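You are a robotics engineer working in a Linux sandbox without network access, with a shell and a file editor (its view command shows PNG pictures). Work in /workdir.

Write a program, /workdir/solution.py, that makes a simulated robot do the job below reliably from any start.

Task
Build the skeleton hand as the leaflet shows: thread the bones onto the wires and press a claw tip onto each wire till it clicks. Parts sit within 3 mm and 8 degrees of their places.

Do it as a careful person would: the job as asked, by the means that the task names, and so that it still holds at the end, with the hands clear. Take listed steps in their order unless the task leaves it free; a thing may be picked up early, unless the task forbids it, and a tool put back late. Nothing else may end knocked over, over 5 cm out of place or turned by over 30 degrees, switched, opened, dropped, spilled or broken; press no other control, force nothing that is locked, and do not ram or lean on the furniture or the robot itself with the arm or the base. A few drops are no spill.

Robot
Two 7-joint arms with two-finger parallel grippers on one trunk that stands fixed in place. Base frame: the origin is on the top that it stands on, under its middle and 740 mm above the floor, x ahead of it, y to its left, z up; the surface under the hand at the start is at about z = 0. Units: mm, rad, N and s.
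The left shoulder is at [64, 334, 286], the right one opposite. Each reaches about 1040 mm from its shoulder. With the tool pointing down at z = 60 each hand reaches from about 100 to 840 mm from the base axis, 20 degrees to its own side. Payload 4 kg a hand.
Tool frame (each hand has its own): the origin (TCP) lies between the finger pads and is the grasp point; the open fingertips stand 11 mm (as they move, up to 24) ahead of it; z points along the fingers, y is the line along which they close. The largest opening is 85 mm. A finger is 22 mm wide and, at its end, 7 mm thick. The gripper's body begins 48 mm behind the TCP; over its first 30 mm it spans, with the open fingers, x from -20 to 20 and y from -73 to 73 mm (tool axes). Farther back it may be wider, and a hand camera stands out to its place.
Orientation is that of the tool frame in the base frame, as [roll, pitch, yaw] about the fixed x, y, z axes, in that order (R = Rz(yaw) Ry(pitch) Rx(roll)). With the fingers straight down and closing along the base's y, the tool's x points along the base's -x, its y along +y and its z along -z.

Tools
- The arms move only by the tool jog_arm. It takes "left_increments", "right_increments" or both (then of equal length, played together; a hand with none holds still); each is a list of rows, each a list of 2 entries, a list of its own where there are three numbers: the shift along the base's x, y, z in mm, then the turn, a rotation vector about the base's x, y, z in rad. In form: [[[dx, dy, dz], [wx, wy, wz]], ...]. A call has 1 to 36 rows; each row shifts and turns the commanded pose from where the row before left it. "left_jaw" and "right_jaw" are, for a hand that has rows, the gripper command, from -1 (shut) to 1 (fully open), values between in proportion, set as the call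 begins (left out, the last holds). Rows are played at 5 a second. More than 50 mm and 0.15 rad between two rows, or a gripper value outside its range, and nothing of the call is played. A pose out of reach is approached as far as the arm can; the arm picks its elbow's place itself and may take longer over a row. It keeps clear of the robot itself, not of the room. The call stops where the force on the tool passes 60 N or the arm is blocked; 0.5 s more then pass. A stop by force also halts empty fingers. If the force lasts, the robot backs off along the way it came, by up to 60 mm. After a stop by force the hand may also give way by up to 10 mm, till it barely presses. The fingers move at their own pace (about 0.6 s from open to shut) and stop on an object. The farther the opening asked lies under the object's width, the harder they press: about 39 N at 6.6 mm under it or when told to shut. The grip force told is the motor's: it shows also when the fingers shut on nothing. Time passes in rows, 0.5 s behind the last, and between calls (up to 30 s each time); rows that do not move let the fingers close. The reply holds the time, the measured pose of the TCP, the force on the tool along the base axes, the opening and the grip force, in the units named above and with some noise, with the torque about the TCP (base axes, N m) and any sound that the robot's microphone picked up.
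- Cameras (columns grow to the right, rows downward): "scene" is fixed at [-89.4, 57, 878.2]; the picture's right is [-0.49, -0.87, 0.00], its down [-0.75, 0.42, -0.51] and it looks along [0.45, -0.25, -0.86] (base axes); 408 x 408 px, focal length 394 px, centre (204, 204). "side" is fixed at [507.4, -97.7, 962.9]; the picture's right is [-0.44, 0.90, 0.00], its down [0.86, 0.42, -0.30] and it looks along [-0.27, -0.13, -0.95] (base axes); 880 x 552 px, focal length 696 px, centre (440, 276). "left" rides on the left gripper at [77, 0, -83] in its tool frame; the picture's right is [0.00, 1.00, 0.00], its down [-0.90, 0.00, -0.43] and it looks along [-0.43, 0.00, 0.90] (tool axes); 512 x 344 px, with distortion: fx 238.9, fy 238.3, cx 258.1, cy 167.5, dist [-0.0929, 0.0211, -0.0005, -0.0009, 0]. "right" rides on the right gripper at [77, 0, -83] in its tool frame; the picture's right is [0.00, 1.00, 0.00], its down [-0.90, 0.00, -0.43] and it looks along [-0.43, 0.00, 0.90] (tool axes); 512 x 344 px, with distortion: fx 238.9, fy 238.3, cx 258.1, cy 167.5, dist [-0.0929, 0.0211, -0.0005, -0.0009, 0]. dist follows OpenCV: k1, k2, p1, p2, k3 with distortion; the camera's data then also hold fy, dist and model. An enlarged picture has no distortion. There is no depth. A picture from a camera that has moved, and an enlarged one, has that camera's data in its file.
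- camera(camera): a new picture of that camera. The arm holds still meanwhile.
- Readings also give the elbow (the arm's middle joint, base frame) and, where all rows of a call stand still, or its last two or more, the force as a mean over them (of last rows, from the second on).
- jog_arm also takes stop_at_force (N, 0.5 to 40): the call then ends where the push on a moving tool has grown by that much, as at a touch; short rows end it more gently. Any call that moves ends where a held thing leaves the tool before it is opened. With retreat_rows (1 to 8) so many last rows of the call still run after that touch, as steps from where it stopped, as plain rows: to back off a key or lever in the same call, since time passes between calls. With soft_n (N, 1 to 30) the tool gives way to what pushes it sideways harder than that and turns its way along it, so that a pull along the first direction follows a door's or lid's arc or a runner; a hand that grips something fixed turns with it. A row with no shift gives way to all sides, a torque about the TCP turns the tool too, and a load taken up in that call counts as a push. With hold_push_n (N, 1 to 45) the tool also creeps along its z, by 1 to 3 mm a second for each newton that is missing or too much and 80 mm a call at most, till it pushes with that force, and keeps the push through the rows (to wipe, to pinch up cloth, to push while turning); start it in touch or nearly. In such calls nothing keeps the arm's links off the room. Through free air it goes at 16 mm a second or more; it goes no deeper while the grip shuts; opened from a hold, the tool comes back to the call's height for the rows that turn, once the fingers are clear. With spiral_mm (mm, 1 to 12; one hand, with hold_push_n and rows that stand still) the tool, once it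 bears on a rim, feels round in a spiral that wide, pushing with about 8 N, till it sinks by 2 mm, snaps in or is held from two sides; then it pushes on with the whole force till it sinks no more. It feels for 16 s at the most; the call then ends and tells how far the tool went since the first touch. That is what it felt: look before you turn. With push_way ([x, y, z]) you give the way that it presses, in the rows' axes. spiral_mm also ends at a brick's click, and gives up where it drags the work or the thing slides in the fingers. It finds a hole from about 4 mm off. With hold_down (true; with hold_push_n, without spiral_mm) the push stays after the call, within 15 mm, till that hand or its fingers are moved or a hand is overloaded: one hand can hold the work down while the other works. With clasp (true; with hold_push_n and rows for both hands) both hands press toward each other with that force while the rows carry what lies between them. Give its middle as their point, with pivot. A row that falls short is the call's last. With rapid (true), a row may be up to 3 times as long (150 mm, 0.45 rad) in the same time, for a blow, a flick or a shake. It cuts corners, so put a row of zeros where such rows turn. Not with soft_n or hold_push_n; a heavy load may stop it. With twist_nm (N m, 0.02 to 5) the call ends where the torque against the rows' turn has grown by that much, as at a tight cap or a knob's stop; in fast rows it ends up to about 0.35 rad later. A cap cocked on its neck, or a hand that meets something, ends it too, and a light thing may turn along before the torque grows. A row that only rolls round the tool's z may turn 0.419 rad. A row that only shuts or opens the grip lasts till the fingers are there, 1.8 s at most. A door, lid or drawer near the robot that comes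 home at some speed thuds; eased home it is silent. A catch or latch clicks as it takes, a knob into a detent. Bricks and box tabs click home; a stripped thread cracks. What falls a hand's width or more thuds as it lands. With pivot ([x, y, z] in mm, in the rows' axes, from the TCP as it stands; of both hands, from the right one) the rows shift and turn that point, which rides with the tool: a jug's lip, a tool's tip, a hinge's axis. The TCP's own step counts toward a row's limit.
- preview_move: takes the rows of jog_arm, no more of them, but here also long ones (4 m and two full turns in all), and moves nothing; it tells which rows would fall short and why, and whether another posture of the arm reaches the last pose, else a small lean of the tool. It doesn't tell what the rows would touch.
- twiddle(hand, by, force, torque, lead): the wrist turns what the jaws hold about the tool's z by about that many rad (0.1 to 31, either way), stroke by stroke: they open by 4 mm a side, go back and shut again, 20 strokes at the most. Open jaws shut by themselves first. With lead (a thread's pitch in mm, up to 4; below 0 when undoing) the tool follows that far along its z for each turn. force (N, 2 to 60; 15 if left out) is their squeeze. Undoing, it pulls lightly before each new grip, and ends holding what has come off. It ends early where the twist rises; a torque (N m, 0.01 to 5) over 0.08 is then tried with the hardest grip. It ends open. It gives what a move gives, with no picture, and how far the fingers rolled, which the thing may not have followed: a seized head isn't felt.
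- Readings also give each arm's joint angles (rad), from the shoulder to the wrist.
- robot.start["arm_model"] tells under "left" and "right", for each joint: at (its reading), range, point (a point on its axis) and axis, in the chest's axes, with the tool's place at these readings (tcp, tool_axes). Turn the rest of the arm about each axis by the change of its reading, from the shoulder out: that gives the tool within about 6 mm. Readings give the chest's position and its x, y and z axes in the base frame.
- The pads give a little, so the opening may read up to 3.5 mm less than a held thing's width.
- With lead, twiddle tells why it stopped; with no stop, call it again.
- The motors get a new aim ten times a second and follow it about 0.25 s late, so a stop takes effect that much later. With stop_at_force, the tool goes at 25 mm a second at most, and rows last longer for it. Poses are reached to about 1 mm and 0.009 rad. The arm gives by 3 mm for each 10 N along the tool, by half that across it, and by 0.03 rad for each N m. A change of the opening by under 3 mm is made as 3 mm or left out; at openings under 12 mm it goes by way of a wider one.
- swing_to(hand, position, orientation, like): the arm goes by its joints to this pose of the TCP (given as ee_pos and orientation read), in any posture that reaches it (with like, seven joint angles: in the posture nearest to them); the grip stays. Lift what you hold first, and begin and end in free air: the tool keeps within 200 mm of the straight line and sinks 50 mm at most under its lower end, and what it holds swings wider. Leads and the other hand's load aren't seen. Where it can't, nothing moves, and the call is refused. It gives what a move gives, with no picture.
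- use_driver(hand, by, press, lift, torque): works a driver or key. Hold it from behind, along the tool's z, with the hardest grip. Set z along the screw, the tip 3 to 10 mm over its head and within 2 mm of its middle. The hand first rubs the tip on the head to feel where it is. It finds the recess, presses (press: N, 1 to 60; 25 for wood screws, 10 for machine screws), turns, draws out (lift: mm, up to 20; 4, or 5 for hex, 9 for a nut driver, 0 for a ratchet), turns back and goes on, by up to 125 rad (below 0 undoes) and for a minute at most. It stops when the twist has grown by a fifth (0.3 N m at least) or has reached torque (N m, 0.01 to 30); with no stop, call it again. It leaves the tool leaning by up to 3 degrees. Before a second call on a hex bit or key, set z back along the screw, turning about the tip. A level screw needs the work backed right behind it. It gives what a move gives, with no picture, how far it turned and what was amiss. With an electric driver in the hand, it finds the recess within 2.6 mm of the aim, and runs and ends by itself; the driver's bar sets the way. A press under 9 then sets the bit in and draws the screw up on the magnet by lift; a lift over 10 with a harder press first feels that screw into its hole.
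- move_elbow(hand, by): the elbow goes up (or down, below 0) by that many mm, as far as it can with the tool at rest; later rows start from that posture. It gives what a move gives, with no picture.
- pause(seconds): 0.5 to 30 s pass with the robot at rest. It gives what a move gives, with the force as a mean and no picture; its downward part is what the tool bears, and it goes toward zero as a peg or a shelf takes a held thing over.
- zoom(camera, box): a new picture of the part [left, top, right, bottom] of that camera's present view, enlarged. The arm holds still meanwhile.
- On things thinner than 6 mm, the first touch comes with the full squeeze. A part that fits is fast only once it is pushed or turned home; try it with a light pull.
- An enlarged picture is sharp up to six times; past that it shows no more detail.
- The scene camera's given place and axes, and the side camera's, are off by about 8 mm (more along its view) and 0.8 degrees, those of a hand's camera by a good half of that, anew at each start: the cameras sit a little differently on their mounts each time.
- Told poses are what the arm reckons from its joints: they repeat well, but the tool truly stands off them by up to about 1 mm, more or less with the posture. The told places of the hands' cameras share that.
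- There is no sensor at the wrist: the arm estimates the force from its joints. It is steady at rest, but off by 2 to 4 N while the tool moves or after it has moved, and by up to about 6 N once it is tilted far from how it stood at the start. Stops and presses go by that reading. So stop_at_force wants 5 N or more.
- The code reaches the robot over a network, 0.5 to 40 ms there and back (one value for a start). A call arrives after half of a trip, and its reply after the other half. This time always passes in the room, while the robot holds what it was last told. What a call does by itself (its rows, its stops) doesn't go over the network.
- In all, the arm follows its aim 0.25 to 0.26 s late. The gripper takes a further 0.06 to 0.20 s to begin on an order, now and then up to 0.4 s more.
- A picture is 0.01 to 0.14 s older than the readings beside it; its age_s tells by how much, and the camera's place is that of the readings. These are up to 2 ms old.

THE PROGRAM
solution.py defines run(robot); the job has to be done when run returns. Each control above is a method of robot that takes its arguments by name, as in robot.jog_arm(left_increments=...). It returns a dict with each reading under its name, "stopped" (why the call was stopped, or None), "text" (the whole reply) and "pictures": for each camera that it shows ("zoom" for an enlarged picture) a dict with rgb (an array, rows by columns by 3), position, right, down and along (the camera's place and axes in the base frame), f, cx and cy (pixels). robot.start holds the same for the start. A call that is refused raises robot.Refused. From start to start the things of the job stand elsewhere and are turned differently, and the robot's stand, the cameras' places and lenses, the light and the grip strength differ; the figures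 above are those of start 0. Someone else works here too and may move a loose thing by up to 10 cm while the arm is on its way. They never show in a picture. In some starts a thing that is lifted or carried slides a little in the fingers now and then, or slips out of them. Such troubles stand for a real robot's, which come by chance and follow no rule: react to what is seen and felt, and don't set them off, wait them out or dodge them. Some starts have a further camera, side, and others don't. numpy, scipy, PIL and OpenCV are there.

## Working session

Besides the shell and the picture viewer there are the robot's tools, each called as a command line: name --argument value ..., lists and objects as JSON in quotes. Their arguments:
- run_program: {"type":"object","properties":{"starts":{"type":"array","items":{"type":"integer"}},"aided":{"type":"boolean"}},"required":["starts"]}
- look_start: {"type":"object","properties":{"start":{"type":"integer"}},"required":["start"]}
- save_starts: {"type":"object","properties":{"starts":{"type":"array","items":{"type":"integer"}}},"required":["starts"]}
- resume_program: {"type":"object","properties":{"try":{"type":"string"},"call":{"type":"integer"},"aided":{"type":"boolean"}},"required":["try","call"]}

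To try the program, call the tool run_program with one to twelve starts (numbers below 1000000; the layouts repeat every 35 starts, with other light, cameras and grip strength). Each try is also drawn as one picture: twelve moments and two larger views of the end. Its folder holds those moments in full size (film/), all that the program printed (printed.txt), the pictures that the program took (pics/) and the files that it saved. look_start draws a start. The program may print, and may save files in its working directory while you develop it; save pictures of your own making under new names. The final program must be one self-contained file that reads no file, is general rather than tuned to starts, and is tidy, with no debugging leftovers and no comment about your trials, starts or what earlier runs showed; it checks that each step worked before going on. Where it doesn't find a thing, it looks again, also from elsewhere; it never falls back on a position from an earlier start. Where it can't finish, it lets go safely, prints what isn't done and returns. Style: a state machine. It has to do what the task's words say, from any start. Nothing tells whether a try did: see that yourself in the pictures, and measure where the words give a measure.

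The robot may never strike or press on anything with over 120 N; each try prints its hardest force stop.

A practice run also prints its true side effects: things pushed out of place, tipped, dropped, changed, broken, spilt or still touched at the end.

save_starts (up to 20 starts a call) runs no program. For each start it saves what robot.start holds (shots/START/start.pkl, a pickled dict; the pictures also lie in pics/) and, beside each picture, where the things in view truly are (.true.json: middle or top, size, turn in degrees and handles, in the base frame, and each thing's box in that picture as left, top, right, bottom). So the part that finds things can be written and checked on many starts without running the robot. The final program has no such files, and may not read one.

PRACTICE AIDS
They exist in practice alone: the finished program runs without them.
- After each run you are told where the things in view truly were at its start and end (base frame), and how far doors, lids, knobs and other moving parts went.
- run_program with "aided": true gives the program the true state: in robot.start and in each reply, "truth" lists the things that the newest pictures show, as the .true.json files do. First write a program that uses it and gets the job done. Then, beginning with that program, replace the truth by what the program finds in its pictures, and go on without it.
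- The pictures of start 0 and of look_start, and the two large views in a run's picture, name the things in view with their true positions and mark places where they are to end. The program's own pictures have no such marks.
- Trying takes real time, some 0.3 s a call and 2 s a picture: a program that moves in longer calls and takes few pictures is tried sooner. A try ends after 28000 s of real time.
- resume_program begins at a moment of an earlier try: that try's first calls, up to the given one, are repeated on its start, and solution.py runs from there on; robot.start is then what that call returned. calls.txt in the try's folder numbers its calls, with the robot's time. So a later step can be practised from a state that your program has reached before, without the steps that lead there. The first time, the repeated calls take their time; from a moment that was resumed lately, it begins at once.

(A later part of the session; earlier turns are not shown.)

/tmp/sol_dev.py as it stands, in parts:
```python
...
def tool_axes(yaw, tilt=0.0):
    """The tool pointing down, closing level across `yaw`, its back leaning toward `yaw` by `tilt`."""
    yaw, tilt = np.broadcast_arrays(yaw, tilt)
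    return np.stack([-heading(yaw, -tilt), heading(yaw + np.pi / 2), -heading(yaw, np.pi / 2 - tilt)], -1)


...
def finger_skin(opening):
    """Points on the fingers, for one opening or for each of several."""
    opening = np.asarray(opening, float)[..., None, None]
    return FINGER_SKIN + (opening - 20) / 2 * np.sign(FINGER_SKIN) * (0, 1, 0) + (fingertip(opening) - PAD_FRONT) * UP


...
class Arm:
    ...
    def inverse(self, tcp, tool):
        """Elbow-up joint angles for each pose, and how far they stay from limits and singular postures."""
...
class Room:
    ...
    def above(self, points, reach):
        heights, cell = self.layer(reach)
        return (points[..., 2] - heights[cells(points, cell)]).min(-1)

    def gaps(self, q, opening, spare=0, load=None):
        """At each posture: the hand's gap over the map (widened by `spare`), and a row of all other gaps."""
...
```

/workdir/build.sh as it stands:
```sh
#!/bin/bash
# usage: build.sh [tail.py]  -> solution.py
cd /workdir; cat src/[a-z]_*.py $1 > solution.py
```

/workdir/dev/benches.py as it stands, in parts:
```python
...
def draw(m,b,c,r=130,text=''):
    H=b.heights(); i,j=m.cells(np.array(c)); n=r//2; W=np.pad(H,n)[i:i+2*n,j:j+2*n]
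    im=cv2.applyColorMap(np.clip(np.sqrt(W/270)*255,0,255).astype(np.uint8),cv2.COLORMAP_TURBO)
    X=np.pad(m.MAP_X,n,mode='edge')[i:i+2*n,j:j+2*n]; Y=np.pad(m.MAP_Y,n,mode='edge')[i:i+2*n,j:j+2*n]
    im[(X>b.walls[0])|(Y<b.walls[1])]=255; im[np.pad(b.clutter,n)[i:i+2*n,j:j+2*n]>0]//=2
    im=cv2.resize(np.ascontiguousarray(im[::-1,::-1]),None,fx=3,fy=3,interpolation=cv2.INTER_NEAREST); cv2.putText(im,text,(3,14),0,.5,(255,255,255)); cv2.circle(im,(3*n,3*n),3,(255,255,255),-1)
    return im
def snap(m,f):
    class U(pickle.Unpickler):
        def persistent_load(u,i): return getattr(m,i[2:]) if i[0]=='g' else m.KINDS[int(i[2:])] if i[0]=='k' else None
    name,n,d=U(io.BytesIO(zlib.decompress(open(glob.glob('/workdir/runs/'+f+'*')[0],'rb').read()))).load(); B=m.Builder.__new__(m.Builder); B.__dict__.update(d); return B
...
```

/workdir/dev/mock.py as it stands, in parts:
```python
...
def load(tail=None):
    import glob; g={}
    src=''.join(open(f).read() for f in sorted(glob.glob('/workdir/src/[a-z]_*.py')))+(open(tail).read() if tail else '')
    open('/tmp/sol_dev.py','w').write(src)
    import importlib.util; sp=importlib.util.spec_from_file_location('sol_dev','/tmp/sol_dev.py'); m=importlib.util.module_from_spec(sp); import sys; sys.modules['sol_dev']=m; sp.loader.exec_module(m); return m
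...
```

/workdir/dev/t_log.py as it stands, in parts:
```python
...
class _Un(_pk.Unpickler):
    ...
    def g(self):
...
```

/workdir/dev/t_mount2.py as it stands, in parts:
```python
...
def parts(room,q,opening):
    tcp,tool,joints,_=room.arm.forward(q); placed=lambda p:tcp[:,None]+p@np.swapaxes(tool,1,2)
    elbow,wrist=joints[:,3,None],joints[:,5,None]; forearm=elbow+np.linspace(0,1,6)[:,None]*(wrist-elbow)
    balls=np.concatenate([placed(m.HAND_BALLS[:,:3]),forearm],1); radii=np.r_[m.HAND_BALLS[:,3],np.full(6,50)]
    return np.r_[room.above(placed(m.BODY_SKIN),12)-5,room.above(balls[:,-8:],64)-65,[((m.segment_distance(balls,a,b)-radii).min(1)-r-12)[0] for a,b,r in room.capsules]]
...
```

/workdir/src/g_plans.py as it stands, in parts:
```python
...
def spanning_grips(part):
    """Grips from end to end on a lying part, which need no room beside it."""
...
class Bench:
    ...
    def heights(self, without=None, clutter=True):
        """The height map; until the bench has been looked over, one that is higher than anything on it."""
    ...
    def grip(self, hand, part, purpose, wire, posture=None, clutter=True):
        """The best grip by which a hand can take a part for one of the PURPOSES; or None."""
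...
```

run_program --starts '[2,13,14,4,5,6,8,12,15,16,17,18]'

```text
start 2: the program ran to its end; ended at 1253 s after 938 calls; force stops 0; side effects: none; picture: runs/026_start2/film.png
truly, at the start (base frame, mm): bony palm middle [186.0, -237.0, 87.0], turned -93.0 degrees; long finger bone middle [327.0, -87.0, 21.0], turned -160.0 degrees; long finger bone middle [444.0, -323.0, 21.0], turned 142.0 degrees; long finger bone middle [239.0, -34.0, 33.0], turned 166.0 degrees; long finger bone middle [274.0, -480.0, 21.0], turned -154.0 degrees; long finger bone middle [421.0, -197.0, 21.0], turned -128.0 degrees; short finger bone middle [150.0, 56.0, 14.0], turned 11.0 degrees; short finger bone middle [380.0, -499.0, 14.0], turned -145.0 degrees; short finger bone middle [427.0, -71.0, 14.0], turned 17.0 degrees; short finger bone middle [455.0, -478.0, 14.0], turned 158.0 degrees; claw tip middle [390.0, -104.0, 7.0], turned -2.0 degrees; claw tip middle [368.0, -242.0, 7.0], turned -87.0 degrees; claw tip middle [367.0, -332.0, 7.0], turned -68.0 degrees; claw tip middle [219.0, -423.0, 7.0], turned -43.0 degrees; claw tip middle [243.0, -343.0, 7.0], turned 140.0 degrees; leaflet middle [581.0, -200.0, 133.0], turned -90.0 degrees
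truly, at the end (base frame, mm): bony palm middle [186.0, -237.0, 87.0], turned -93.0 degrees; long finger bone middle [189.0, -166.0, 79.0], turned -159.0 degrees; long finger bone middle [185.0, -238.0, 115.0], turned 114.0 degrees; long finger bone middle [182.0, -305.0, 98.0], turned -84.0 degrees; long finger bone middle [183.0, -272.0, 110.0], turned -40.0 degrees; long finger bone middle [187.0, -204.0, 109.0], turned -149.0 degrees; short finger bone middle [187.0, -204.0, 144.0], turned 127.0 degrees; short finger bone middle [184.0, -271.0, 145.0], turned -100.0 degrees; short finger bone middle [182.0, -305.0, 133.0], turned -18.0 degrees; short finger bone middle [185.0, -238.0, 150.0], turned -115.0 degrees; claw tip middle [184.0, -271.0, 176.0], turned 78.0 degrees; claw tip middle [182.0, -305.0, 164.0], turned 37.0 degrees; claw tip middle [187.0, -204.0, 175.0], turned 52.0 degrees; claw tip middle [189.0, -166.0, 118.0], turned 70.0 degrees; claw tip middle [186.0, -238.0, 181.0], turned -8.0 degrees
The hand is built.

start 13: the program ran to its end; ended at 1438 s after 1080 calls; force stops 0; side effects: none; picture: runs/026_start13/film.png
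truly, at the start (base frame, mm): bony palm middle [284.0, -77.0, 87.0], turned -95.0 degrees; long finger bone middle [381.0, -162.0, 21.0], turned -145.0 degrees; long finger bone middle [505.0, -346.0, 21.0], turned -71.0 degrees; long finger bone middle [356.0, -219.0, 21.0], turned -40.0 degrees; long finger bone middle [186.0, -297.0, 21.0], turned 167.0 degrees; long finger bone middle [291.0, -387.0, 21.0], turned 29.0 degrees; short finger bone middle [500.0, 161.0, 14.0], turned 38.0 degrees; short finger bone middle [210.0, -365.0, 14.0], turned -80.0 degrees; short finger bone middle [387.0, 176.0, 14.0], turned 162.0 degrees; short finger bone middle [192.0, -152.0, 14.0], turned 109.0 degrees; claw tip middle [324.0, 186.0, 7.0], turned -23.0 degrees; claw tip middle [186.0, -85.0, 7.0], turned -56.0 degrees; claw tip middle [429.0, -83.0, 7.0], turned -47.0 degrees; claw tip middle [411.0, -407.0, 7.0], turned -5.0 degrees; claw tip middle [468.0, -279.0, 7.0], turned 134.0 degrees; drying board middle [336.0, 108.0, 10.0], turned -83.0 degrees
truly, at the end (base frame, mm): bony palm middle [284.0, -77.0, 87.0], turned -95.0 degrees; long finger bone middle [290.0, -6.0, 79.0], turned -132.0 degrees; long finger bone middle [284.0, -77.0, 115.0], turned -171.0 degrees; long finger bone middle [278.0, -144.0, 98.0], turned -42.0 degrees; long finger bone middle [287.0, -44.0, 109.0], turned 113.0 degrees; long finger bone middle [282.0, -112.0, 110.0], turned 18.0 degrees; short finger bone middle [284.0, -78.0, 150.0], turned 32.0 degrees; short finger bone middle [281.0, -112.0, 145.0], turned -10.0 degrees; short finger bone middle [287.0, -43.0, 144.0], turned 107.0 degrees; short finger bone middle [278.0, -144.0, 133.0], turned 164.0 degrees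; claw tip middle [284.0, -78.0, 181.0], turned 19.0 degrees; claw tip middle [287.0, -44.0, 175.0], turned -80.0 degrees; claw tip middle [290.0, -6.0, 118.0], turned 114.0 degrees; claw tip middle [279.0, -144.0, 165.0], turned -66.0 degrees; claw tip middle [281.0, -111.0, 176.0], turned -168.0 degrees
set_down: stopped in row 5 (left hand): the held thing left the tool; the commanded pose is now the measured one
set_down: stopped in row 23 (right hand): the held thing left the tool; the commanded pose is now the measured one
The hand is built.

start 14: the program ran to its end; ended at 1352 s after 1012 calls; force stops 0; side effects: none; picture: runs/026_start14/film.png
truly, at the start (base frame, mm): bony palm middle [252.0, -137.0, 87.0], turned -92.0 degrees; long finger bone middle [344.0, 144.0, 21.0], turned 81.0 degrees; long finger bone middle [233.0, -382.0, 33.0], turned -140.0 degrees; long finger bone middle [390.0, 152.0, 21.0], turned 13.0 degrees; long finger bone middle [237.0, -271.0, 21.0], turned -19.0 degrees; long finger bone middle [337.0, -307.0, 33.0], turned -24.0 degrees; short finger bone middle [149.0, 107.0, 14.0], turned 50.0 degrees; short finger bone middle [321.0, -412.0, 14.0], turned 123.0 degrees; short finger bone middle [160.0, -184.0, 14.0], turned 21.0 degrees; short finger bone middle [333.0, -162.0, 14.0], turned -164.0 degrees; claw tip middle [269.0, 66.0, 19.0], turned -31.0 degrees; claw tip middle [414.0, -201.0, 7.0], turned -10.0 degrees; claw tip middle [398.0, -78.0, 7.0], turned 10.0 degrees; claw tip middle [281.0, -280.0, 7.0], turned 45.0 degrees; claw tip middle [184.0, -350.0, 7.0], turned 89.0 degrees; leaflet middle [531.0, -150.0, 133.0], turned -90.0 degrees
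truly, at the end (base frame, mm): bony palm middle [252.0, -137.0, 87.0], turned -92.0 degrees; long finger bone middle [253.0, -105.0, 109.0], turned 6.0 degrees; long finger bone middle [252.0, -138.0, 115.0], turned -158.0 degrees; long finger bone middle [251.0, -172.0, 110.0], turned 22.0 degrees; long finger bone middle [253.0, -67.0, 79.0], turned -52.0 degrees; long finger bone middle [250.0, -205.0, 98.0], turned 31.0 degrees; short finger bone middle [251.0, -172.0, 145.0], turned -14.0 degrees; short finger bone middle [252.0, -138.0, 150.0], turned -143.0 degrees; short finger bone middle [252.0, -104.0, 144.0], turned 77.0 degrees; short finger bone middle [250.0, -205.0, 133.0], turned 116.0 degrees; claw tip middle [253.0, -104.0, 175.0], turned 23.0 degrees; claw tip middle [250.0, -205.0, 165.0], turned 171.0 degrees; claw tip middle [254.0, -66.0, 118.0], turned -114.0 degrees; claw tip middle [252.0, -138.0, 181.0], turned 36.0 degrees; claw tip middle [250.0, -173.0, 176.0], turned -41.0 degrees
The hand is built.

start 4: the program ran to its end; ended at 1210 s after 945 calls; force stops 0; side effects: none; picture: runs/026_start4/film.png
truly, at the start (base frame, mm): bony palm middle [220.0, -27.0, 87.0], turned -84.0 degrees; long finger bone middle [423.0, 213.0, 21.0], turned -18.0 degrees; long finger bone middle [362.0, -109.0, 21.0], turned 35.0 degrees; long finger bone middle [342.0, -168.0, 21.0], turned 170.0 degrees; long finger bone middle [358.0, -367.0, 21.0], turned 97.0 degrees; long finger bone middle [257.0, -332.0, 21.0], turned 39.0 degrees; short finger bone middle [129.0, 88.0, 14.0], turned 81.0 degrees; short finger bone middle [367.0, -47.0, 14.0], turned 49.0 degrees; short finger bone middle [404.0, 101.0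, 14.0], turned 59.0 degrees; short finger bone middle [313.0, -335.0, 14.0], turned -84.0 degrees; claw tip middle [148.0, 186.0, 7.0], turned 62.0 degrees; claw tip middle [394.0, -331.0, 7.0], turned -65.0 degrees; claw tip middle [370.0, 248.0, 7.0], turned 158.0 degrees; claw tip middle [187.0, -348.0, 7.0], turned -139.0 degrees; claw tip middle [157.0, -243.0, 7.0], turned 178.0 degrees; leaflet middle [531.0, -50.0, 133.0], turned -90.0 degrees
truly, at the end (base frame, mm): bony palm middle [220.0, -27.0, 87.0], turned -84.0 degrees; long finger bone middle [223.0, -62.0, 110.0], turned -106.0 degrees; long finger bone middle [212.0, 43.0, 79.0], turned 59.0 degrees; long finger bone middle [226.0, -95.0, 98.0], turned 170.0 degrees; long finger bone middle [219.0, -28.0, 115.0], turned 130.0 degrees; long finger bone middle [216.0, 6.0, 109.0], turned 115.0 degrees; short finger bone middle [226.0, -95.0, 133.0], turned 103.0 degrees; short finger bone middle [216.0, 6.0, 144.0], turned 55.0 degrees; short finger bone middle [223.0, -62.0, 145.0], turned 6.0 degrees; short finger bone middle [219.0, -28.0, 150.0], turned -31.0 degrees; claw tip middle [219.0, -29.0, 181.0], turned 77.0 degrees; claw tip middle [216.0, 6.0, 175.0], turned 110.0 degrees; claw tip middle [226.0, -95.0, 164.0], turned -151.0 degrees; claw tip middle [223.0, -62.0, 176.0], turned 161.0 degrees; claw tip middle [213.0, 43.0, 118.0], turned 178.0 degrees
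aim: stopped in row 3 (left hand): the held thing left the tool; the commanded pose is now the measured one
set_down: stopped in row 1 (left hand): the held thing left the tool; the commanded pose is now the measured one
pick: the arm does not get there
The hand is built.

start 5: the program ran to its end; ended at 1022 s after 822 calls; force stops 0; side effects: none; picture: runs/026_start5/film.png
truly, at the start (base frame, mm): bony palm middle [296.0, -158.0, 87.0], turned 91.0 degrees; long finger bone middle [548.0, 134.0, 21.0], turned -48.0 degrees; long finger bone middle [281.0, -370.0, 21.0], turned 105.0 degrees; long finger bone middle [161.0, 95.0, 21.0], turned -146.0 degrees; long finger bone middle [442.0, -211.0, 21.0], turned -95.0 degrees; long finger bone middle [343.0, -405.0, 21.0], turned -32.0 degrees; short finger bone middle [235.0, 103.0, 14.0], turned 102.0 degrees; short finger bone middle [472.0, -85.0, 14.0], turned -112.0 degrees; short finger bone middle [402.0, -19.0, 14.0], turned 74.0 degrees; short finger bone middle [479.0, -427.0, 14.0], turned 35.0 degrees; claw tip middle [504.0, -152.0, 7.0], turned -18.0 degrees; claw tip middle [425.0, -119.0, 7.0], turned -62.0 degrees; claw tip middle [466.0, 136.0, 7.0], turned -179.0 degrees; claw tip middle [419.0, -258.0, 7.0], turned 121.0 degrees; claw tip middle [470.0, -262.0, 7.0], turned -101.0 degrees; pin cap middle [410.0, 168.0, 7.0], turned -98.0 degrees
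truly, at the end (base frame, mm): bony palm middle [294.0, -157.0, 87.0], turned 91.0 degrees; long finger bone middle [295.0, -190.0, 109.0], turned -49.0 degrees; long finger bone middle [293.0, -122.0, 110.0], turned 53.0 degrees; long finger bone middle [294.0, -157.0, 115.0], turned 159.0 degrees; long finger bone middle [295.0, -228.0, 79.0], turned -112.0 degrees; long finger bone middle [293.0, -89.0, 98.0], turned -24.0 degrees; short finger bone middle [294.0, -123.0, 145.0], turned 42.0 degrees; short finger bone middle [295.0, -190.0, 144.0], turned -97.0 degrees; short finger bone middle [293.0, -89.0, 133.0], turned 66.0 degrees; short finger bone middle [295.0, -157.0, 150.0], turned 67.0 degrees; claw tip middle [295.0, -190.0, 175.0], turned 52.0 degrees; claw tip middle [296.0, -228.0, 118.0], turned 86.0 degrees; claw tip middle [294.0, -156.0, 181.0], turned -65.0 degrees; claw tip middle [293.0, -89.0, 164.0], turned -139.0 degrees; claw tip middle [294.0, -123.0, 176.0], turned 110.0 degrees
The hand is built.

start 6: the program ran to its end; ended at 1136 s after 855 calls; force stops 0; side effects: none; picture: runs/026_start6/film.png
truly, at the start (base frame, mm): bony palm middle [361.0, -114.0, 87.0], turned 88.0 degrees; long finger bone middle [505.0, -33.0, 21.0], turned -174.0 degrees; long finger bone middle [227.0, -168.0, 21.0], turned -38.0 degrees; long finger bone middle [522.0, 151.0, 21.0], turned 59.0 degrees; long finger bone middle [259.0, -412.0, 21.0], turned -69.0 degrees; long finger bone middle [451.0, -232.0, 21.0], turned -139.0 degrees; short finger bone middle [473.0, -120.0, 14.0], turned -169.0 degrees; short finger bone middle [499.0, -227.0, 14.0], turned -52.0 degrees; short finger bone middle [474.0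, 51.0, 26.0], turned 123.0 degrees; short finger bone middle [410.0, -409.0, 14.0], turned 59.0 degrees; claw tip middle [244.0, -232.0, 7.0], turned 6.0 degrees; claw tip middle [322.0, -316.0, 19.0], turned -53.0 degrees; claw tip middle [233.0, -51.0, 7.0], turned 50.0 degrees; claw tip middle [325.0, -420.0, 7.0], turned -102.0 degrees; claw tip middle [221.0, -104.0, 7.0], turned 163.0 degrees; drying board middle [307.0, -325.0, 10.0], turned -88.0 degrees
truly, at the end (base frame, mm): bony palm middle [361.0, -114.0, 87.0], turned 88.0 degrees; long finger bone middle [359.0, -146.0, 109.0], turned -104.0 degrees; long finger bone middle [358.0, -185.0, 79.0], turned -36.0 degrees; long finger bone middle [362.0, -79.0, 110.0], turned 16.0 degrees; long finger bone middle [360.0, -113.0, 115.0], turned -69.0 degrees; long finger bone middle [363.0, -46.0, 98.0], turned -116.0 degrees; short finger bone middle [363.0, -46.0, 133.0], turned -169.0 degrees; short finger bone middle [359.0, -147.0, 144.0], turned 21.0 degrees; short finger bone middle [362.0, -78.0, 145.0], turned 91.0 degrees; short finger bone middle [360.0, -113.0, 150.0], turned 88.0 degrees; claw tip middle [359.0, -147.0, 175.0], turned -70.0 degrees; claw tip middle [362.0, -79.0, 176.0], turned 67.0 degrees; claw tip middle [363.0, -46.0, 164.0], turned 68.0 degrees; claw tip middle [360.0, -113.0, 182.0], turned 137.0 degrees; claw tip middle [358.0, -185.0, 118.0], turned 67.0 degrees
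set_down: stopped in row 17 (left hand): the held thing left the tool; the commanded pose is now the measured one
The hand is built.

start 8: the program ran to its end; ended at 1203 s after 913 calls; force stops 0; side effects: none; picture: runs/026_start8/film.png
truly, at the start (base frame, mm): bony palm middle [227.0, -178.0, 87.0], turned 35.0 degrees; long finger bone middle [446.0, -15.0, 21.0], turned -154.0 degrees; long finger bone middle [459.0, -399.0, 10.0], turned 59.0 degrees; long finger bone middle [153.0, 14.0, 10.0], turned -66.0 degrees; long finger bone middle [260.0, -368.0, 33.0], turned -99.0 degrees; long finger bone middle [385.0, -347.0, 21.0], turned 170.0 degrees; short finger bone middle [461.0, 140.0, 14.0], turned 116.0 degrees; short finger bone middle [414.0, -438.0, 14.0], turned -140.0 degrees; short finger bone middle [150.0, 108.0, 10.0], turned 98.0 degrees; short finger bone middle [474.0, -226.0, 14.0], turned -123.0 degrees; claw tip middle [470.0, -184.0, 7.0], turned -3.0 degrees; claw tip middle [419.0, -71.0, 7.0], turned -122.0 degrees; claw tip middle [467.0, -58.0, 7.0], turned 118.0 degrees; claw tip middle [394.0, -248.0, 7.0], turned -145.0 degrees; claw tip middle [317.0, -36.0, 7.0], turned 156.0 degrees; pin cap middle [419.0, 162.0, 7.0], turned -90.0 degrees
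truly, at the end (base frame, mm): bony palm middle [226.0, -177.0, 87.0], turned 36.0 degrees; long finger bone middle [168.0, -218.0, 79.0], turned -174.0 degrees; long finger bone middle [227.0, -176.0, 115.0], turned 69.0 degrees; long finger bone middle [255.0, -157.0, 110.0], turned -178.0 degrees; long finger bone middle [199.0, -196.0, 109.0], turned 15.0 degrees; long finger bone middle [281.0, -138.0, 98.0], turned -112.0 degrees; short finger bone middle [254.0, -157.0, 145.0], turned 148.0 degrees; short finger bone middle [200.0, -196.0, 144.0], turned -31.0 degrees; short finger bone middle [227.0, -177.0, 150.0], turned -32.0 degrees; short finger bone middle [282.0, -138.0, 133.0], turned -132.0 degrees; claw tip middle [227.0, -176.0, 181.0], turned 11.0 degrees; claw tip middle [255.0, -157.0, 176.0], turned 51.0 degrees; claw tip middle [281.0, -138.0, 164.0], turned 82.0 degrees; claw tip middle [200.0, -197.0, 175.0], turned 51.0 degrees; claw tip middle [169.0, -219.0, 118.0], turned 107.0 degrees
The hand is built.

start 12: the program ran to its end; ended at 1041 s after 814 calls; force stops 0; side effects: none; picture: runs/026_start12/film.png
truly, at the start (base frame, mm): bony palm middle [392.0, -76.0, 87.0], turned -176.0 degrees; long finger bone middle [410.0, -221.0, 21.0], turned 19.0 degrees; long finger bone middle [227.0, -216.0, 21.0], turned 34.0 degrees; long finger bone middle [250.0, 8.0, 21.0], turned -44.0 degrees; long finger bone middle [480.0, -181.0, 21.0], turned -52.0 degrees; long finger bone middle [518.0, -404.0, 21.0], turned 100.0 degrees; short finger bone middle [476.0, 173.0, 14.0], turned 176.0 degrees; short finger bone middle [263.0, -166.0, 14.0], turned 0.0 degrees; short finger bone middle [525.0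, 119.0, 14.0], turned -83.0 degrees; short finger bone middle [423.0, -458.0, 14.0], turned 60.0 degrees; claw tip middle [473.0, 127.0, 7.0], turned -92.0 degrees; claw tip middle [480.0, -235.0, 7.0], turned 105.0 degrees; claw tip middle [224.0, -74.0, 7.0], turned -166.0 degrees; claw tip middle [302.0, -234.0, 7.0], turned -8.0 degrees; claw tip middle [526.0, -456.0, 7.0], turned -44.0 degrees; pin cap middle [419.0, 162.0, 7.0], turned -90.0 degrees
truly, at the end (base frame, mm): bony palm middle [392.0, -76.0, 87.0], turned -176.0 degrees; long finger bone middle [325.0, -82.0, 98.0], turned -15.0 degrees; long finger bone middle [357.0, -80.0, 110.0], turned 71.0 degrees; long finger bone middle [425.0, -74.0, 109.0], turned -58.0 degrees; long finger bone middle [463.0, -71.0, 79.0], turned -17.0 degrees; long finger bone middle [391.0, -77.0, 115.0], turned 117.0 degrees; short finger bone middle [357.0, -80.0, 145.0], turned 121.0 degrees; short finger bone middle [325.0, -82.0, 133.0], turned 2.0 degrees; short finger bone middle [425.0, -74.0, 144.0], turned 164.0 degrees; short finger bone middle [391.0, -77.0, 150.0], turned 74.0 degrees; claw tip middle [357.0, -79.0, 176.0], turned 166.0 degrees; claw tip middle [425.0, -74.0, 175.0], turned -161.0 degrees; claw tip middle [463.0, -71.0, 118.0], turned -45.0 degrees; claw tip middle [324.0, -82.0, 164.0], turned -166.0 degrees; claw tip middle [391.0, -76.0, 181.0], turned -159.0 degrees
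The hand is built.

start 15: the program ran to its end; ended at 1199 s after 939 calls; force stops 0; side effects: none; picture: runs/026_start15/film.png
truly, at the start (base frame, mm): bony palm middle [293.0, -62.0, 87.0], turned -166.0 degrees; long finger bone middle [497.0, 11.0, 21.0], turned 49.0 degrees; long finger bone middle [328.0, -177.0, 10.0], turned -175.0 degrees; long finger bone middle [459.0, 81.0, 21.0], turned 162.0 degrees; long finger bone middle [458.0, -310.0, 21.0], turned 149.0 degrees; long finger bone middle [277.0, -245.0, 21.0], turned -69.0 degrees; short finger bone middle [490.0, 216.0, 14.0], turned -114.0 degrees; short finger bone middle [472.0, -155.0, 14.0], turned -26.0 degrees; short finger bone middle [248.0, 235.0, 14.0], turned -14.0 degrees; short finger bone middle [520.0, -344.0, 14.0], turned -12.0 degrees; claw tip middle [372.0, 226.0, 7.0], turned -80.0 degrees; claw tip middle [384.0, -284.0, 19.0], turned -48.0 degrees; claw tip middle [411.0, 226.0, 7.0], turned 19.0 degrees; claw tip middle [256.0, 62.0, 7.0], turned -4.0 degrees; claw tip middle [347.0, -364.0, 7.0], turned -112.0 degrees; pin cap middle [419.0, 262.0, 7.0], turned -90.0 degrees
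truly, at the end (base frame, mm): bony palm middle [293.0, -62.0, 87.0], turned -166.0 degrees; long finger bone middle [227.0, -78.0, 98.0], turned -142.0 degrees; long finger bone middle [292.0, -62.0, 115.0], turned 138.0 degrees; long finger bone middle [325.0, -53.0, 109.0], turned 81.0 degrees; long finger bone middle [259.0, -70.0, 110.0], turned -99.0 degrees; long finger bone middle [362.0, -45.0, 79.0], turned -54.0 degrees; short finger bone middle [259.0, -70.0, 145.0], turned -159.0 degrees; short finger bone middle [227.0, -78.0, 133.0], turned -9.0 degrees; short finger bone middle [325.0, -54.0, 144.0], turned -56.0 degrees; short finger bone middle [292.0, -62.0, 150.0], turned -3.0 degrees; claw tip middle [227.0, -78.0, 165.0], turned 137.0 degrees; claw tip middle [291.0, -62.0, 181.0], turned -57.0 degrees; claw tip middle [325.0, -54.0, 175.0], turned 112.0 degrees; claw tip middle [362.0, -45.0, 118.0], turned -92.0 degrees; claw tip middle [258.0, -70.0, 176.0], turned -106.0 degrees
The hand is built.

start 16: the program ran to its end; ended at 1266 s after 1087 calls; force stops 0; side effects: none; picture: runs/026_start16/film.png
truly, at the start (base frame, mm): bony palm middle [304.0, -190.0, 87.0], turned -93.0 degrees; long finger bone middle [240.0, 48.0, 21.0], turned 120.0 degrees; long finger bone middle [424.0, -478.0, 21.0], turned 178.0 degrees; long finger bone middle [206.0, -98.0, 21.0], turned 54.0 degrees; long finger bone middle [248.0, -450.0, 21.0], turned 148.0 degrees; long finger bone middle [324.0, -518.0, 21.0], turned -174.0 degrees; short finger bone middle [189.0, 53.0, 14.0], turned 172.0 degrees; short finger bone middle [184.0, -163.0, 14.0], turned -43.0 degrees; short finger bone middle [186.0, -274.0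, 14.0], turned -22.0 degrees; short finger bone middle [421.0, -263.0, 14.0], turned -152.0 degrees; claw tip middle [358.0, -56.0, 7.0], turned -23.0 degrees; claw tip middle [199.0, -415.0, 7.0], turned -65.0 degrees; claw tip middle [231.0, -232.0, 7.0], turned -31.0 degrees; claw tip middle [303.0, -378.0, 19.0], turned -132.0 degrees; claw tip middle [464.0, -481.0, 7.0], turned 99.0 degrees; leaflet middle [563.0, -197.0, 133.0], turned -90.0 degrees
truly, at the end (base frame, mm): bony palm middle [304.0, -190.0, 87.0], turned -94.0 degrees; long finger bone middle [299.0, -257.0, 98.0], turned 40.0 degrees; long finger bone middle [306.0, -157.0, 109.0], turned -142.0 degrees; long finger bone middle [308.0, -120.0, 79.0], turned -138.0 degrees; long finger bone middle [303.0, -191.0, 115.0], turned -117.0 degrees; long finger bone middle [301.0, -224.0, 110.0], turned -116.0 degrees; short finger bone middle [301.0, -225.0, 145.0], turned 108.0 degrees; short finger bone middle [304.0, -191.0, 150.0], turned -51.0 degrees; short finger bone middle [306.0, -157.0, 144.0], turned -102.0 degrees; short finger bone middle [299.0, -257.0, 133.0], turned 154.0 degrees; claw tip middle [358.0, -56.0, 7.0], turned -23.0 degrees; claw tip middle [308.0, -119.0, 118.0], turned 168.0 degrees; claw tip middle [299.0, -258.0, 164.0], turned 168.0 degrees; claw tip middle [561.0, -386.0, 10.0], turned -40.0 degrees; claw tip middle [306.0, -157.0, 175.0], turned 155.0 degrees
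set_down: stopped in row 20 (right hand): the held thing left the tool; the commanded pose is now the measured one
set_down: stopped in row 13 (right hand): the held thing left the tool; the commanded pose is now the measured one
Not done: the claw tip of the ring finger.
Not done: the claw tip of the middle finger.

start 17: the program ran to its end; ended at 1351 s after 1094 calls; force stops 0; side effects: none; picture: runs/026_start17/film.png
truly, at the start (base frame, mm): bony palm middle [197.0, -36.0, 87.0], turned -179.0 degrees; long finger bone middle [232.0, 127.0, 33.0], turned -24.0 degrees; long finger bone middle [436.0, -30.0, 21.0], turned 151.0 degrees; long finger bone middle [326.0, 209.0, 34.0], turned 163.0 degrees; long finger bone middle [186.0, -233.0, 21.0], turned -111.0 degrees; long finger bone middle [191.0, -287.0, 21.0], turned 175.0 degrees; short finger bone middle [228.0, -188.0, 14.0], turned 50.0 degrees; short finger bone middle [312.0, -386.0, 14.0], turned 12.0 degrees; short finger bone middle [407.0, 205.0, 14.0], turned 72.0 degrees; short finger bone middle [279.0, -310.0, 26.0], turned -68.0 degrees; claw tip middle [344.0, 144.0, 12.0], turned 58.0 degrees; claw tip middle [271.0, -393.0, 7.0], turned -18.0 degrees; claw tip middle [168.0, 196.0, 7.0], turned -68.0 degrees; claw tip middle [398.0, -99.0, 7.0], turned -48.0 degrees; claw tip middle [364.0, -151.0, 7.0], turned 7.0 degrees; leaflet middle [572.0, -104.0, 133.0], turned -90.0 degrees
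truly, at the end (base frame, mm): bony palm middle [197.0, -36.0, 87.0], turned -178.0 degrees; long finger bone middle [269.0, -34.0, 79.0], turned -66.0 degrees; long finger bone middle [231.0, -36.0, 109.0], turned 113.0 degrees; long finger bone middle [196.0, -37.0, 115.0], turned 67.0 degrees; long finger bone middle [130.0, -38.0, 98.0], turned -74.0 degrees; long finger bone middle [162.0, -37.0, 110.0], turned -158.0 degrees; short finger bone middle [130.0, -39.0, 133.0], turned 23.0 degrees; short finger bone middle [196.0, -37.0, 150.0], turned 50.0 degrees; short finger bone middle [162.0, -37.0, 145.0], turned -66.0 degrees; short finger bone middle [230.0, -36.0, 144.0], turned -68.0 degrees; claw tip middle [268.0, -34.0, 118.0], turned 21.0 degrees; claw tip middle [129.0, -38.0, 164.0], turned -159.0 degrees; claw tip middle [162.0, -37.0, 176.0], turned -34.0 degrees; claw tip middle [230.0, -35.0, 175.0], turned 5.0 degrees; claw tip middle [196.0, -36.0, 181.0], turned -20.0 degrees
set_down: stopped in row 1 (left hand): the held thing left the tool; the commanded pose is now the measured one
The hand is built.

start 18: the program ran to its end; ended at 1061 s after 850 calls; force stops 0; side effects: none; picture: runs/026_start18/film.png
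truly, at the start (base frame, mm): bony palm middle [275.0, -158.0, 87.0], turned 170.0 degrees; long finger bone middle [273.0, -33.0, 21.0], turned -150.0 degrees; long finger bone middle [318.0, -330.0, 33.0], turned 12.0 degrees; long finger bone middle [508.0, 166.0, 21.0], turned 81.0 degrees; long finger bone middle [499.0, -274.0, 21.0], turned 4.0 degrees; long finger bone middle [350.0, -436.0, 21.0], turned -25.0 degrees; short finger bone middle [329.0, -16.0, 14.0], turned 50.0 degrees; short finger bone middle [516.0, -420.0, 14.0], turned -49.0 degrees; short finger bone middle [437.0, 134.0, 14.0], turned 170.0 degrees; short finger bone middle [470.0, -51.0, 14.0], turned 57.0 degrees; claw tip middle [394.0, 116.0, 7.0], turned 65.0 degrees; claw tip middle [409.0, -207.0, 7.0], turned -172.0 degrees; claw tip middle [251.0, 133.0, 7.0], turned -141.0 degrees; claw tip middle [340.0, -272.0, 7.0], turned -117.0 degrees; claw tip middle [432.0, -450.0, 7.0], turned -38.0 degrees; pin cap middle [444.0, 156.0, 7.0], turned -75.0 degrees
truly, at the end (base frame, mm): bony palm middle [275.0, -158.0, 87.0], turned 170.0 degrees; long finger bone middle [344.0, -171.0, 79.0], turned -124.0 degrees; long finger bone middle [208.0, -145.0, 98.0], turned 6.0 degrees; long finger bone middle [273.0, -157.0, 115.0], turned 104.0 degrees; long finger bone middle [307.0, -163.0, 109.0], turned -165.0 degrees; long finger bone middle [240.0, -151.0, 110.0], turned 19.0 degrees; short finger bone middle [208.0, -145.0, 133.0], turned 131.0 degrees; short finger bone middle [240.0, -152.0, 145.0], turned 27.0 degrees; short finger bone middle [307.0, -164.0, 144.0], turned 102.0 degrees; short finger bone middle [273.0, -157.0, 150.0], turned 103.0 degrees; claw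 tip middle [274.0, -158.0, 181.0], turned 155.0 degrees; claw tip middle [307.0, -163.0, 175.0], turned 49.0 degrees; claw tip middle [344.0, -171.0, 118.0], turned 51.0 degrees; claw tip middle [208.0, -145.0, 164.0], turned 130.0 degrees; claw tip middle [240.0, -151.0, 176.0], turned 97.0 degrees
aim: stopped in row 1 (right hand): the held thing left the tool; the commanded pose is now the measured one
The hand is built.
```

```bash
cd /workdir; grep "^\[\|grip \|TROUBLE\|heard\|palm \[" runs/026_start16/log.txt | tail -62 | sed 's/ cpu .*//; s/  */ /g; s/\[ /[/g; s/; the comm[^[]*//' | cut -c1-200 | grep -v "INSPECT\|CARRY"
```

```text
[609] t=764 SET_DOWN right ('claw tip', 1)
 TROUBLE stopped in row 20 (right hand): the held thing left the tool[305.4 -479.9 75.8] [-0.56 0.49 0.29 2.22 -0.53 0.71 -0.01]
[610] t=768 RECOVER right ('claw tip', 1)
[612] t=772 SEARCH right ('claw tip', 1)
 palm [304.74 -190.64 1.02] -1.63 [688. -780.] c(471 -488 9|-0.28) c(352 -58 9|-0.11) c(333 -588 9|-0.28)
[620] t=780 CHOOSE right ('claw tip', 1)
 grip right lay part [471.38 -487.6 9.1 ] [-0.75 0.6 -0.28] tcp [474.64 -490.22 27.11] tilt 0 y [-0.63 -0.78] 34.0 None fail 0.0
 grip right lay part [471.34 -486.67 9.1 ] [-0.76 0.59 -0.28] tcp [475.91 -490.22 27.12] tilt 0 y [-0.61 -0.79] 34.0 None fail 0.0
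[624] t=786 PICK right ('claw tip', 1)
[632] t=795 SET_DOWN right ('claw tip', 1)
[638] t=807 CHOOSE right ('claw tip', 1)
 grip right stand part [482.21 99.9 9.12] [-0.89 0.37 -0.28] tcp [469.45 105.19 25.57] tilt -45 y [0.38 0.92] 34.0 None fail 0.3
 grip right stand part [481.13 99.91 9.12] [-0.89 0.37 -0.28] tcp [468.4 105.29 25.57] tilt -45 y [0.39 0.92] 34.0 None fail 0.3
[642] t=816 PICK right ('claw tip', 1)
[652] t=828 SET_DOWN right ('claw tip', 1)
[661] t=843 CHOOSE right ('claw tip', 1)
 grip right mount part [481.6 100.37 10.2 ] [0. 0. 1.] tcp [481.6 100.37 28.32] tilt 0 y [1. -0.] 34.0 None fail 0.6
 grip right mount part [479.44 101.1 10.2 ] [-0. 0. 1.] tcp [479.44 101.1 28.32] tilt 0 y [1. -0.] 34.0 None fail 0.6
[665] t=853 PICK right ('claw tip', 1)
[675] t=863 AIM right ('claw tip', 1)
 fit refit_palm [677, 679] d [-0.22 0.08 -0.25] r [0.02 -0.05 -0.58] like [0.94, 0.92]
[684] t=872 PUSH_ON right ('claw tip', 1)
 move 686 [306.4, -155.7, 186.7] F [0.4, 1.0, 1.2] w 18.8 depth 10.2 stopped in row 11 (right hand): the force on the tool changed by as mu ['heard: snap']
[688] t=879 CHECK right ('claw tip', 1)
 fit refit_palm [690, 692] d [-0.28 -0.3 -0.13] r [-0. 0.03 -0.12] like [0.9, 0.91]
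[692] t=883 CHOOSE right ('claw tip', 3)
 grip right lay part [332.81 -588.36 9.1 ] [0.81 -0.52 -0.28] tcp [332.84 -588.38 27.16] tilt -10 y [-0.54 -0.84] 34.0 None fail 0.0
 grip right lay part [333.16 -587.85 9.1 ] [0.82 -0.5 -0.28] tcp [333.19 -587.88 27.16] tilt -10 y [-0.52 -0.85] 34.0 None fail 0.0
[696] t=888 PICK right ('claw tip', 3)
[706] t=899 SET_DOWN right ('claw tip', 3)
 move 707 [450.7, -506.4, 343.3] F [0.8, 2.6, 1.0] w 0.0 corner 317.6 stopped in row 13 (right hand): the held thing left the tool['heard: thud, thud']
 TROUBLE stopped in row 13 (right hand): the held thing left the tool[450.7 -506.4 343.3] [-0.34 0.37 0.05 1.29 0.07 1.61 0.56]
[707] t=902 RECOVER right ('claw tip', 3)
[707] t=902 SEARCH right ('claw tip', 3)
 palm [304.23 -190.86 0.64] -1.642 [688. -780.] c(352 -58 9|-0.11)
[715] t=912 SURVEY right ('claw tip', 3)
 palm [304.23 -191.25 0.52] -1.635 [688. -780.] c(351 -59 9|-0.16)
[796] t=956 CHOOSE left ('claw tip', 3)
[796] t=956 SURVEY left ('claw tip', 3)
 palm [304.32 -191.05 -0.64] -1.64 [688. -780.] c(352 -58 9|-0.28)
[872] t=1023 CHOOSE right ('claw tip', 3)
[872] t=1023 SURVEY right ('claw tip', 3)
 palm [304.24 -191.08 0.89] -1.638 [688. -780.] c(351 -58 9|-0.28)
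[941] t=1088 CHOOSE left ('claw tip', 3)
[941] t=1088 SURVEY left ('claw tip', 3)
 palm [304.17 -191.13 1.06] -1.636 [688. -780.] c(352 -58 9|-0.28)
[1020] t=1178 CHOOSE right ('claw tip', 3)
[1020] t=1178 SURVEY right ('claw tip', 3)
 palm [304.27 -191.22 -0.4 ] -1.638 [688. -780.] c(353 -58 9|-0.28)
[1086] t=1244 CHOOSE left ('claw tip', 3)
[1086] t=1244 SURVEY left ('claw tip', 3)
 palm [304.27 -191.22 -0.4 ] -1.638 [688. -780.] c(353 -58 9|-0.28)
[1086] t=1244 FINISH left ('claw tip', 3)
```

View /workdir/runs/026_start16/film.png

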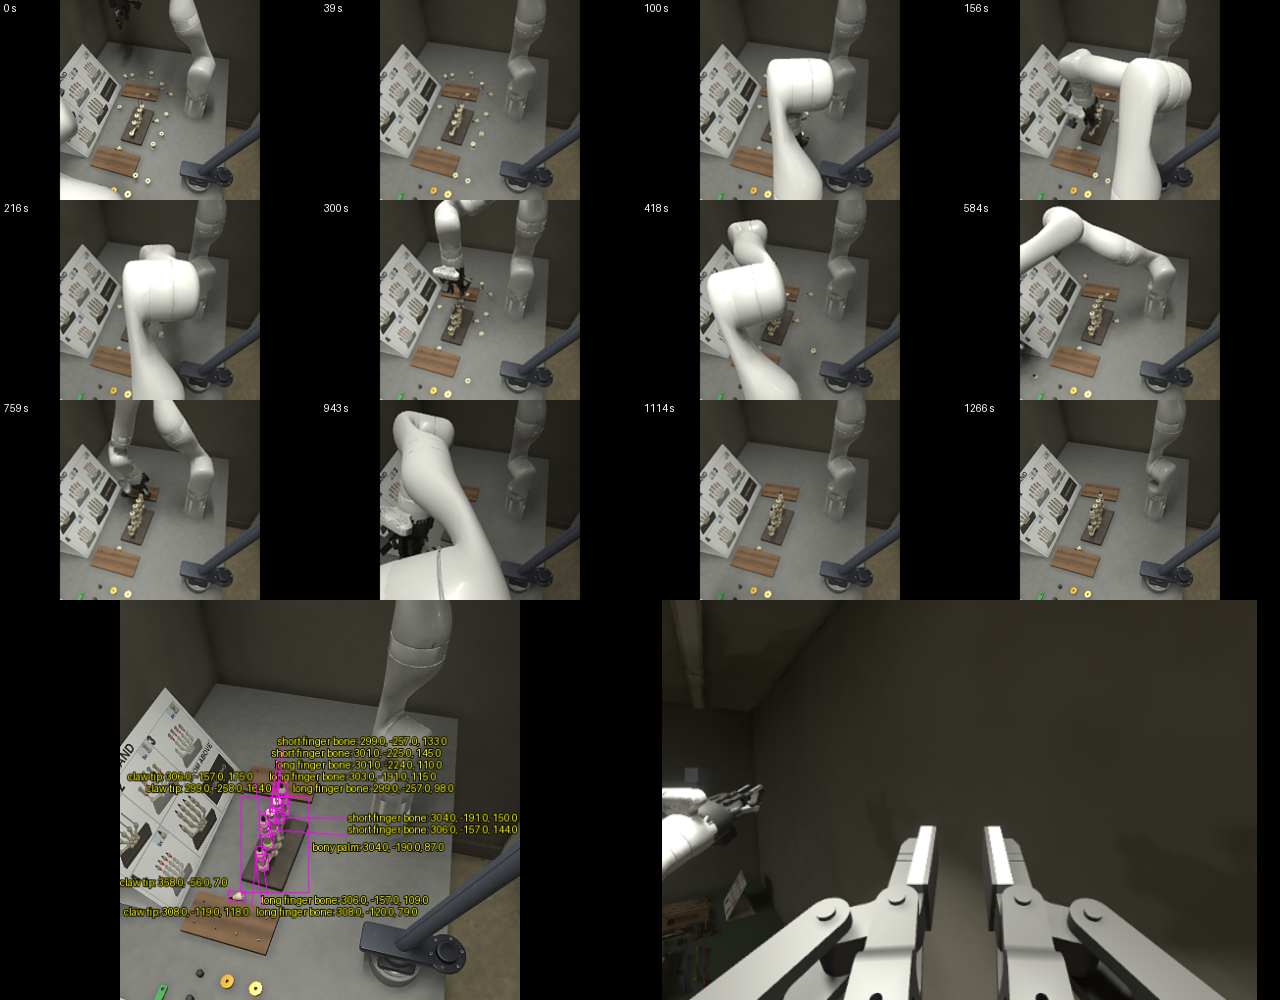

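```bash
cd /workdir && ./build.sh && cat > /tmp/t.py <<'EOF'
from dev.benches import *
m=load(); B=snap(m,'026_start16/snap/0872_choose'); b=B.bench; b.shunned={h:[] for h in m.HANDS}; p=b.parts[0]; print(p.place,p.axis,p.failures)
im=draw(m,b,p.place,r=120); im2=draw(m,b,np.array([400.,-200,0]),r=480); cv2.imwrite('v/a.png',np.hstack([cv2.resize(im,(480,480)),cv2.resize(im2,(480,480))]))
for c in (True,False):
  for pur in m.PURPOSES:
    print(c,pur,[b.grip(h,p,pur,3,clutter=c) is not None for h in m.HANDS])
rows=m.spanning_grips(p); tools=m.tool_axes(rows[:,3],rows[:,4])
for h in m.HANDS:
    room=b.room(h,b.heights(p)); q,sl=room.arm.inverse(rows[:,:3],tools); g=room.gaps(q,rows[:,6]+7); print(h,sl,g[0],g[1].min(1))
    print(room.above(rows[:,None,:3]+m.finger_skin(rows[:,6]+7)@np.swapaxes(tools,1,2),2))
EOF
./py /tmp/t.py
```

```text
[352.46 -58.32   9.12] [ 0.89  0.35 -0.28] 0
True mount [False, False]
True stand [False, False]
True lay [False, False]
True span [False, False]
True shift [False, False]
True nudge [False, False]
False mount [False, False]
False stand [False, False]
False lay [False, False]
False span [False, False]
False shift [False, False]
False nudge [False, False]
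right [0.27 0.27 0.27 0.27 0.28 0.28 0.27 0.27 0.27 0.27] [-46.48 -46.48  -9.44  -9.44  -9.44  -9.44  -9.44  -9.44 -46.47 -46.47] [ 75.53 169.88 169.88 169.88 169.88 169.88 169.88 169.88 169.88  75.53]
[-9.11 -9.11 -9.11 -9.11 -9.11 -9.11 -9.11 -9.11 -9.11 -9.11]
left [0.47 0.46 0.45 0.45 0.44 0.07 0.06 0.06 0.06 0.06] [-46.46 -46.46  -9.44  -9.44  -9.44  -9.44  -9.44  -9.44 -46.46 -46.46] [ 75.53 169.89 169.89 169.89 169.89 169.89 169.89 169.89 169.89  75.53]
[-9.11 -9.11 -9.11 -9.11 -9.11 -9.11 -9.11 -9.11 -9.11 -9.11]
```

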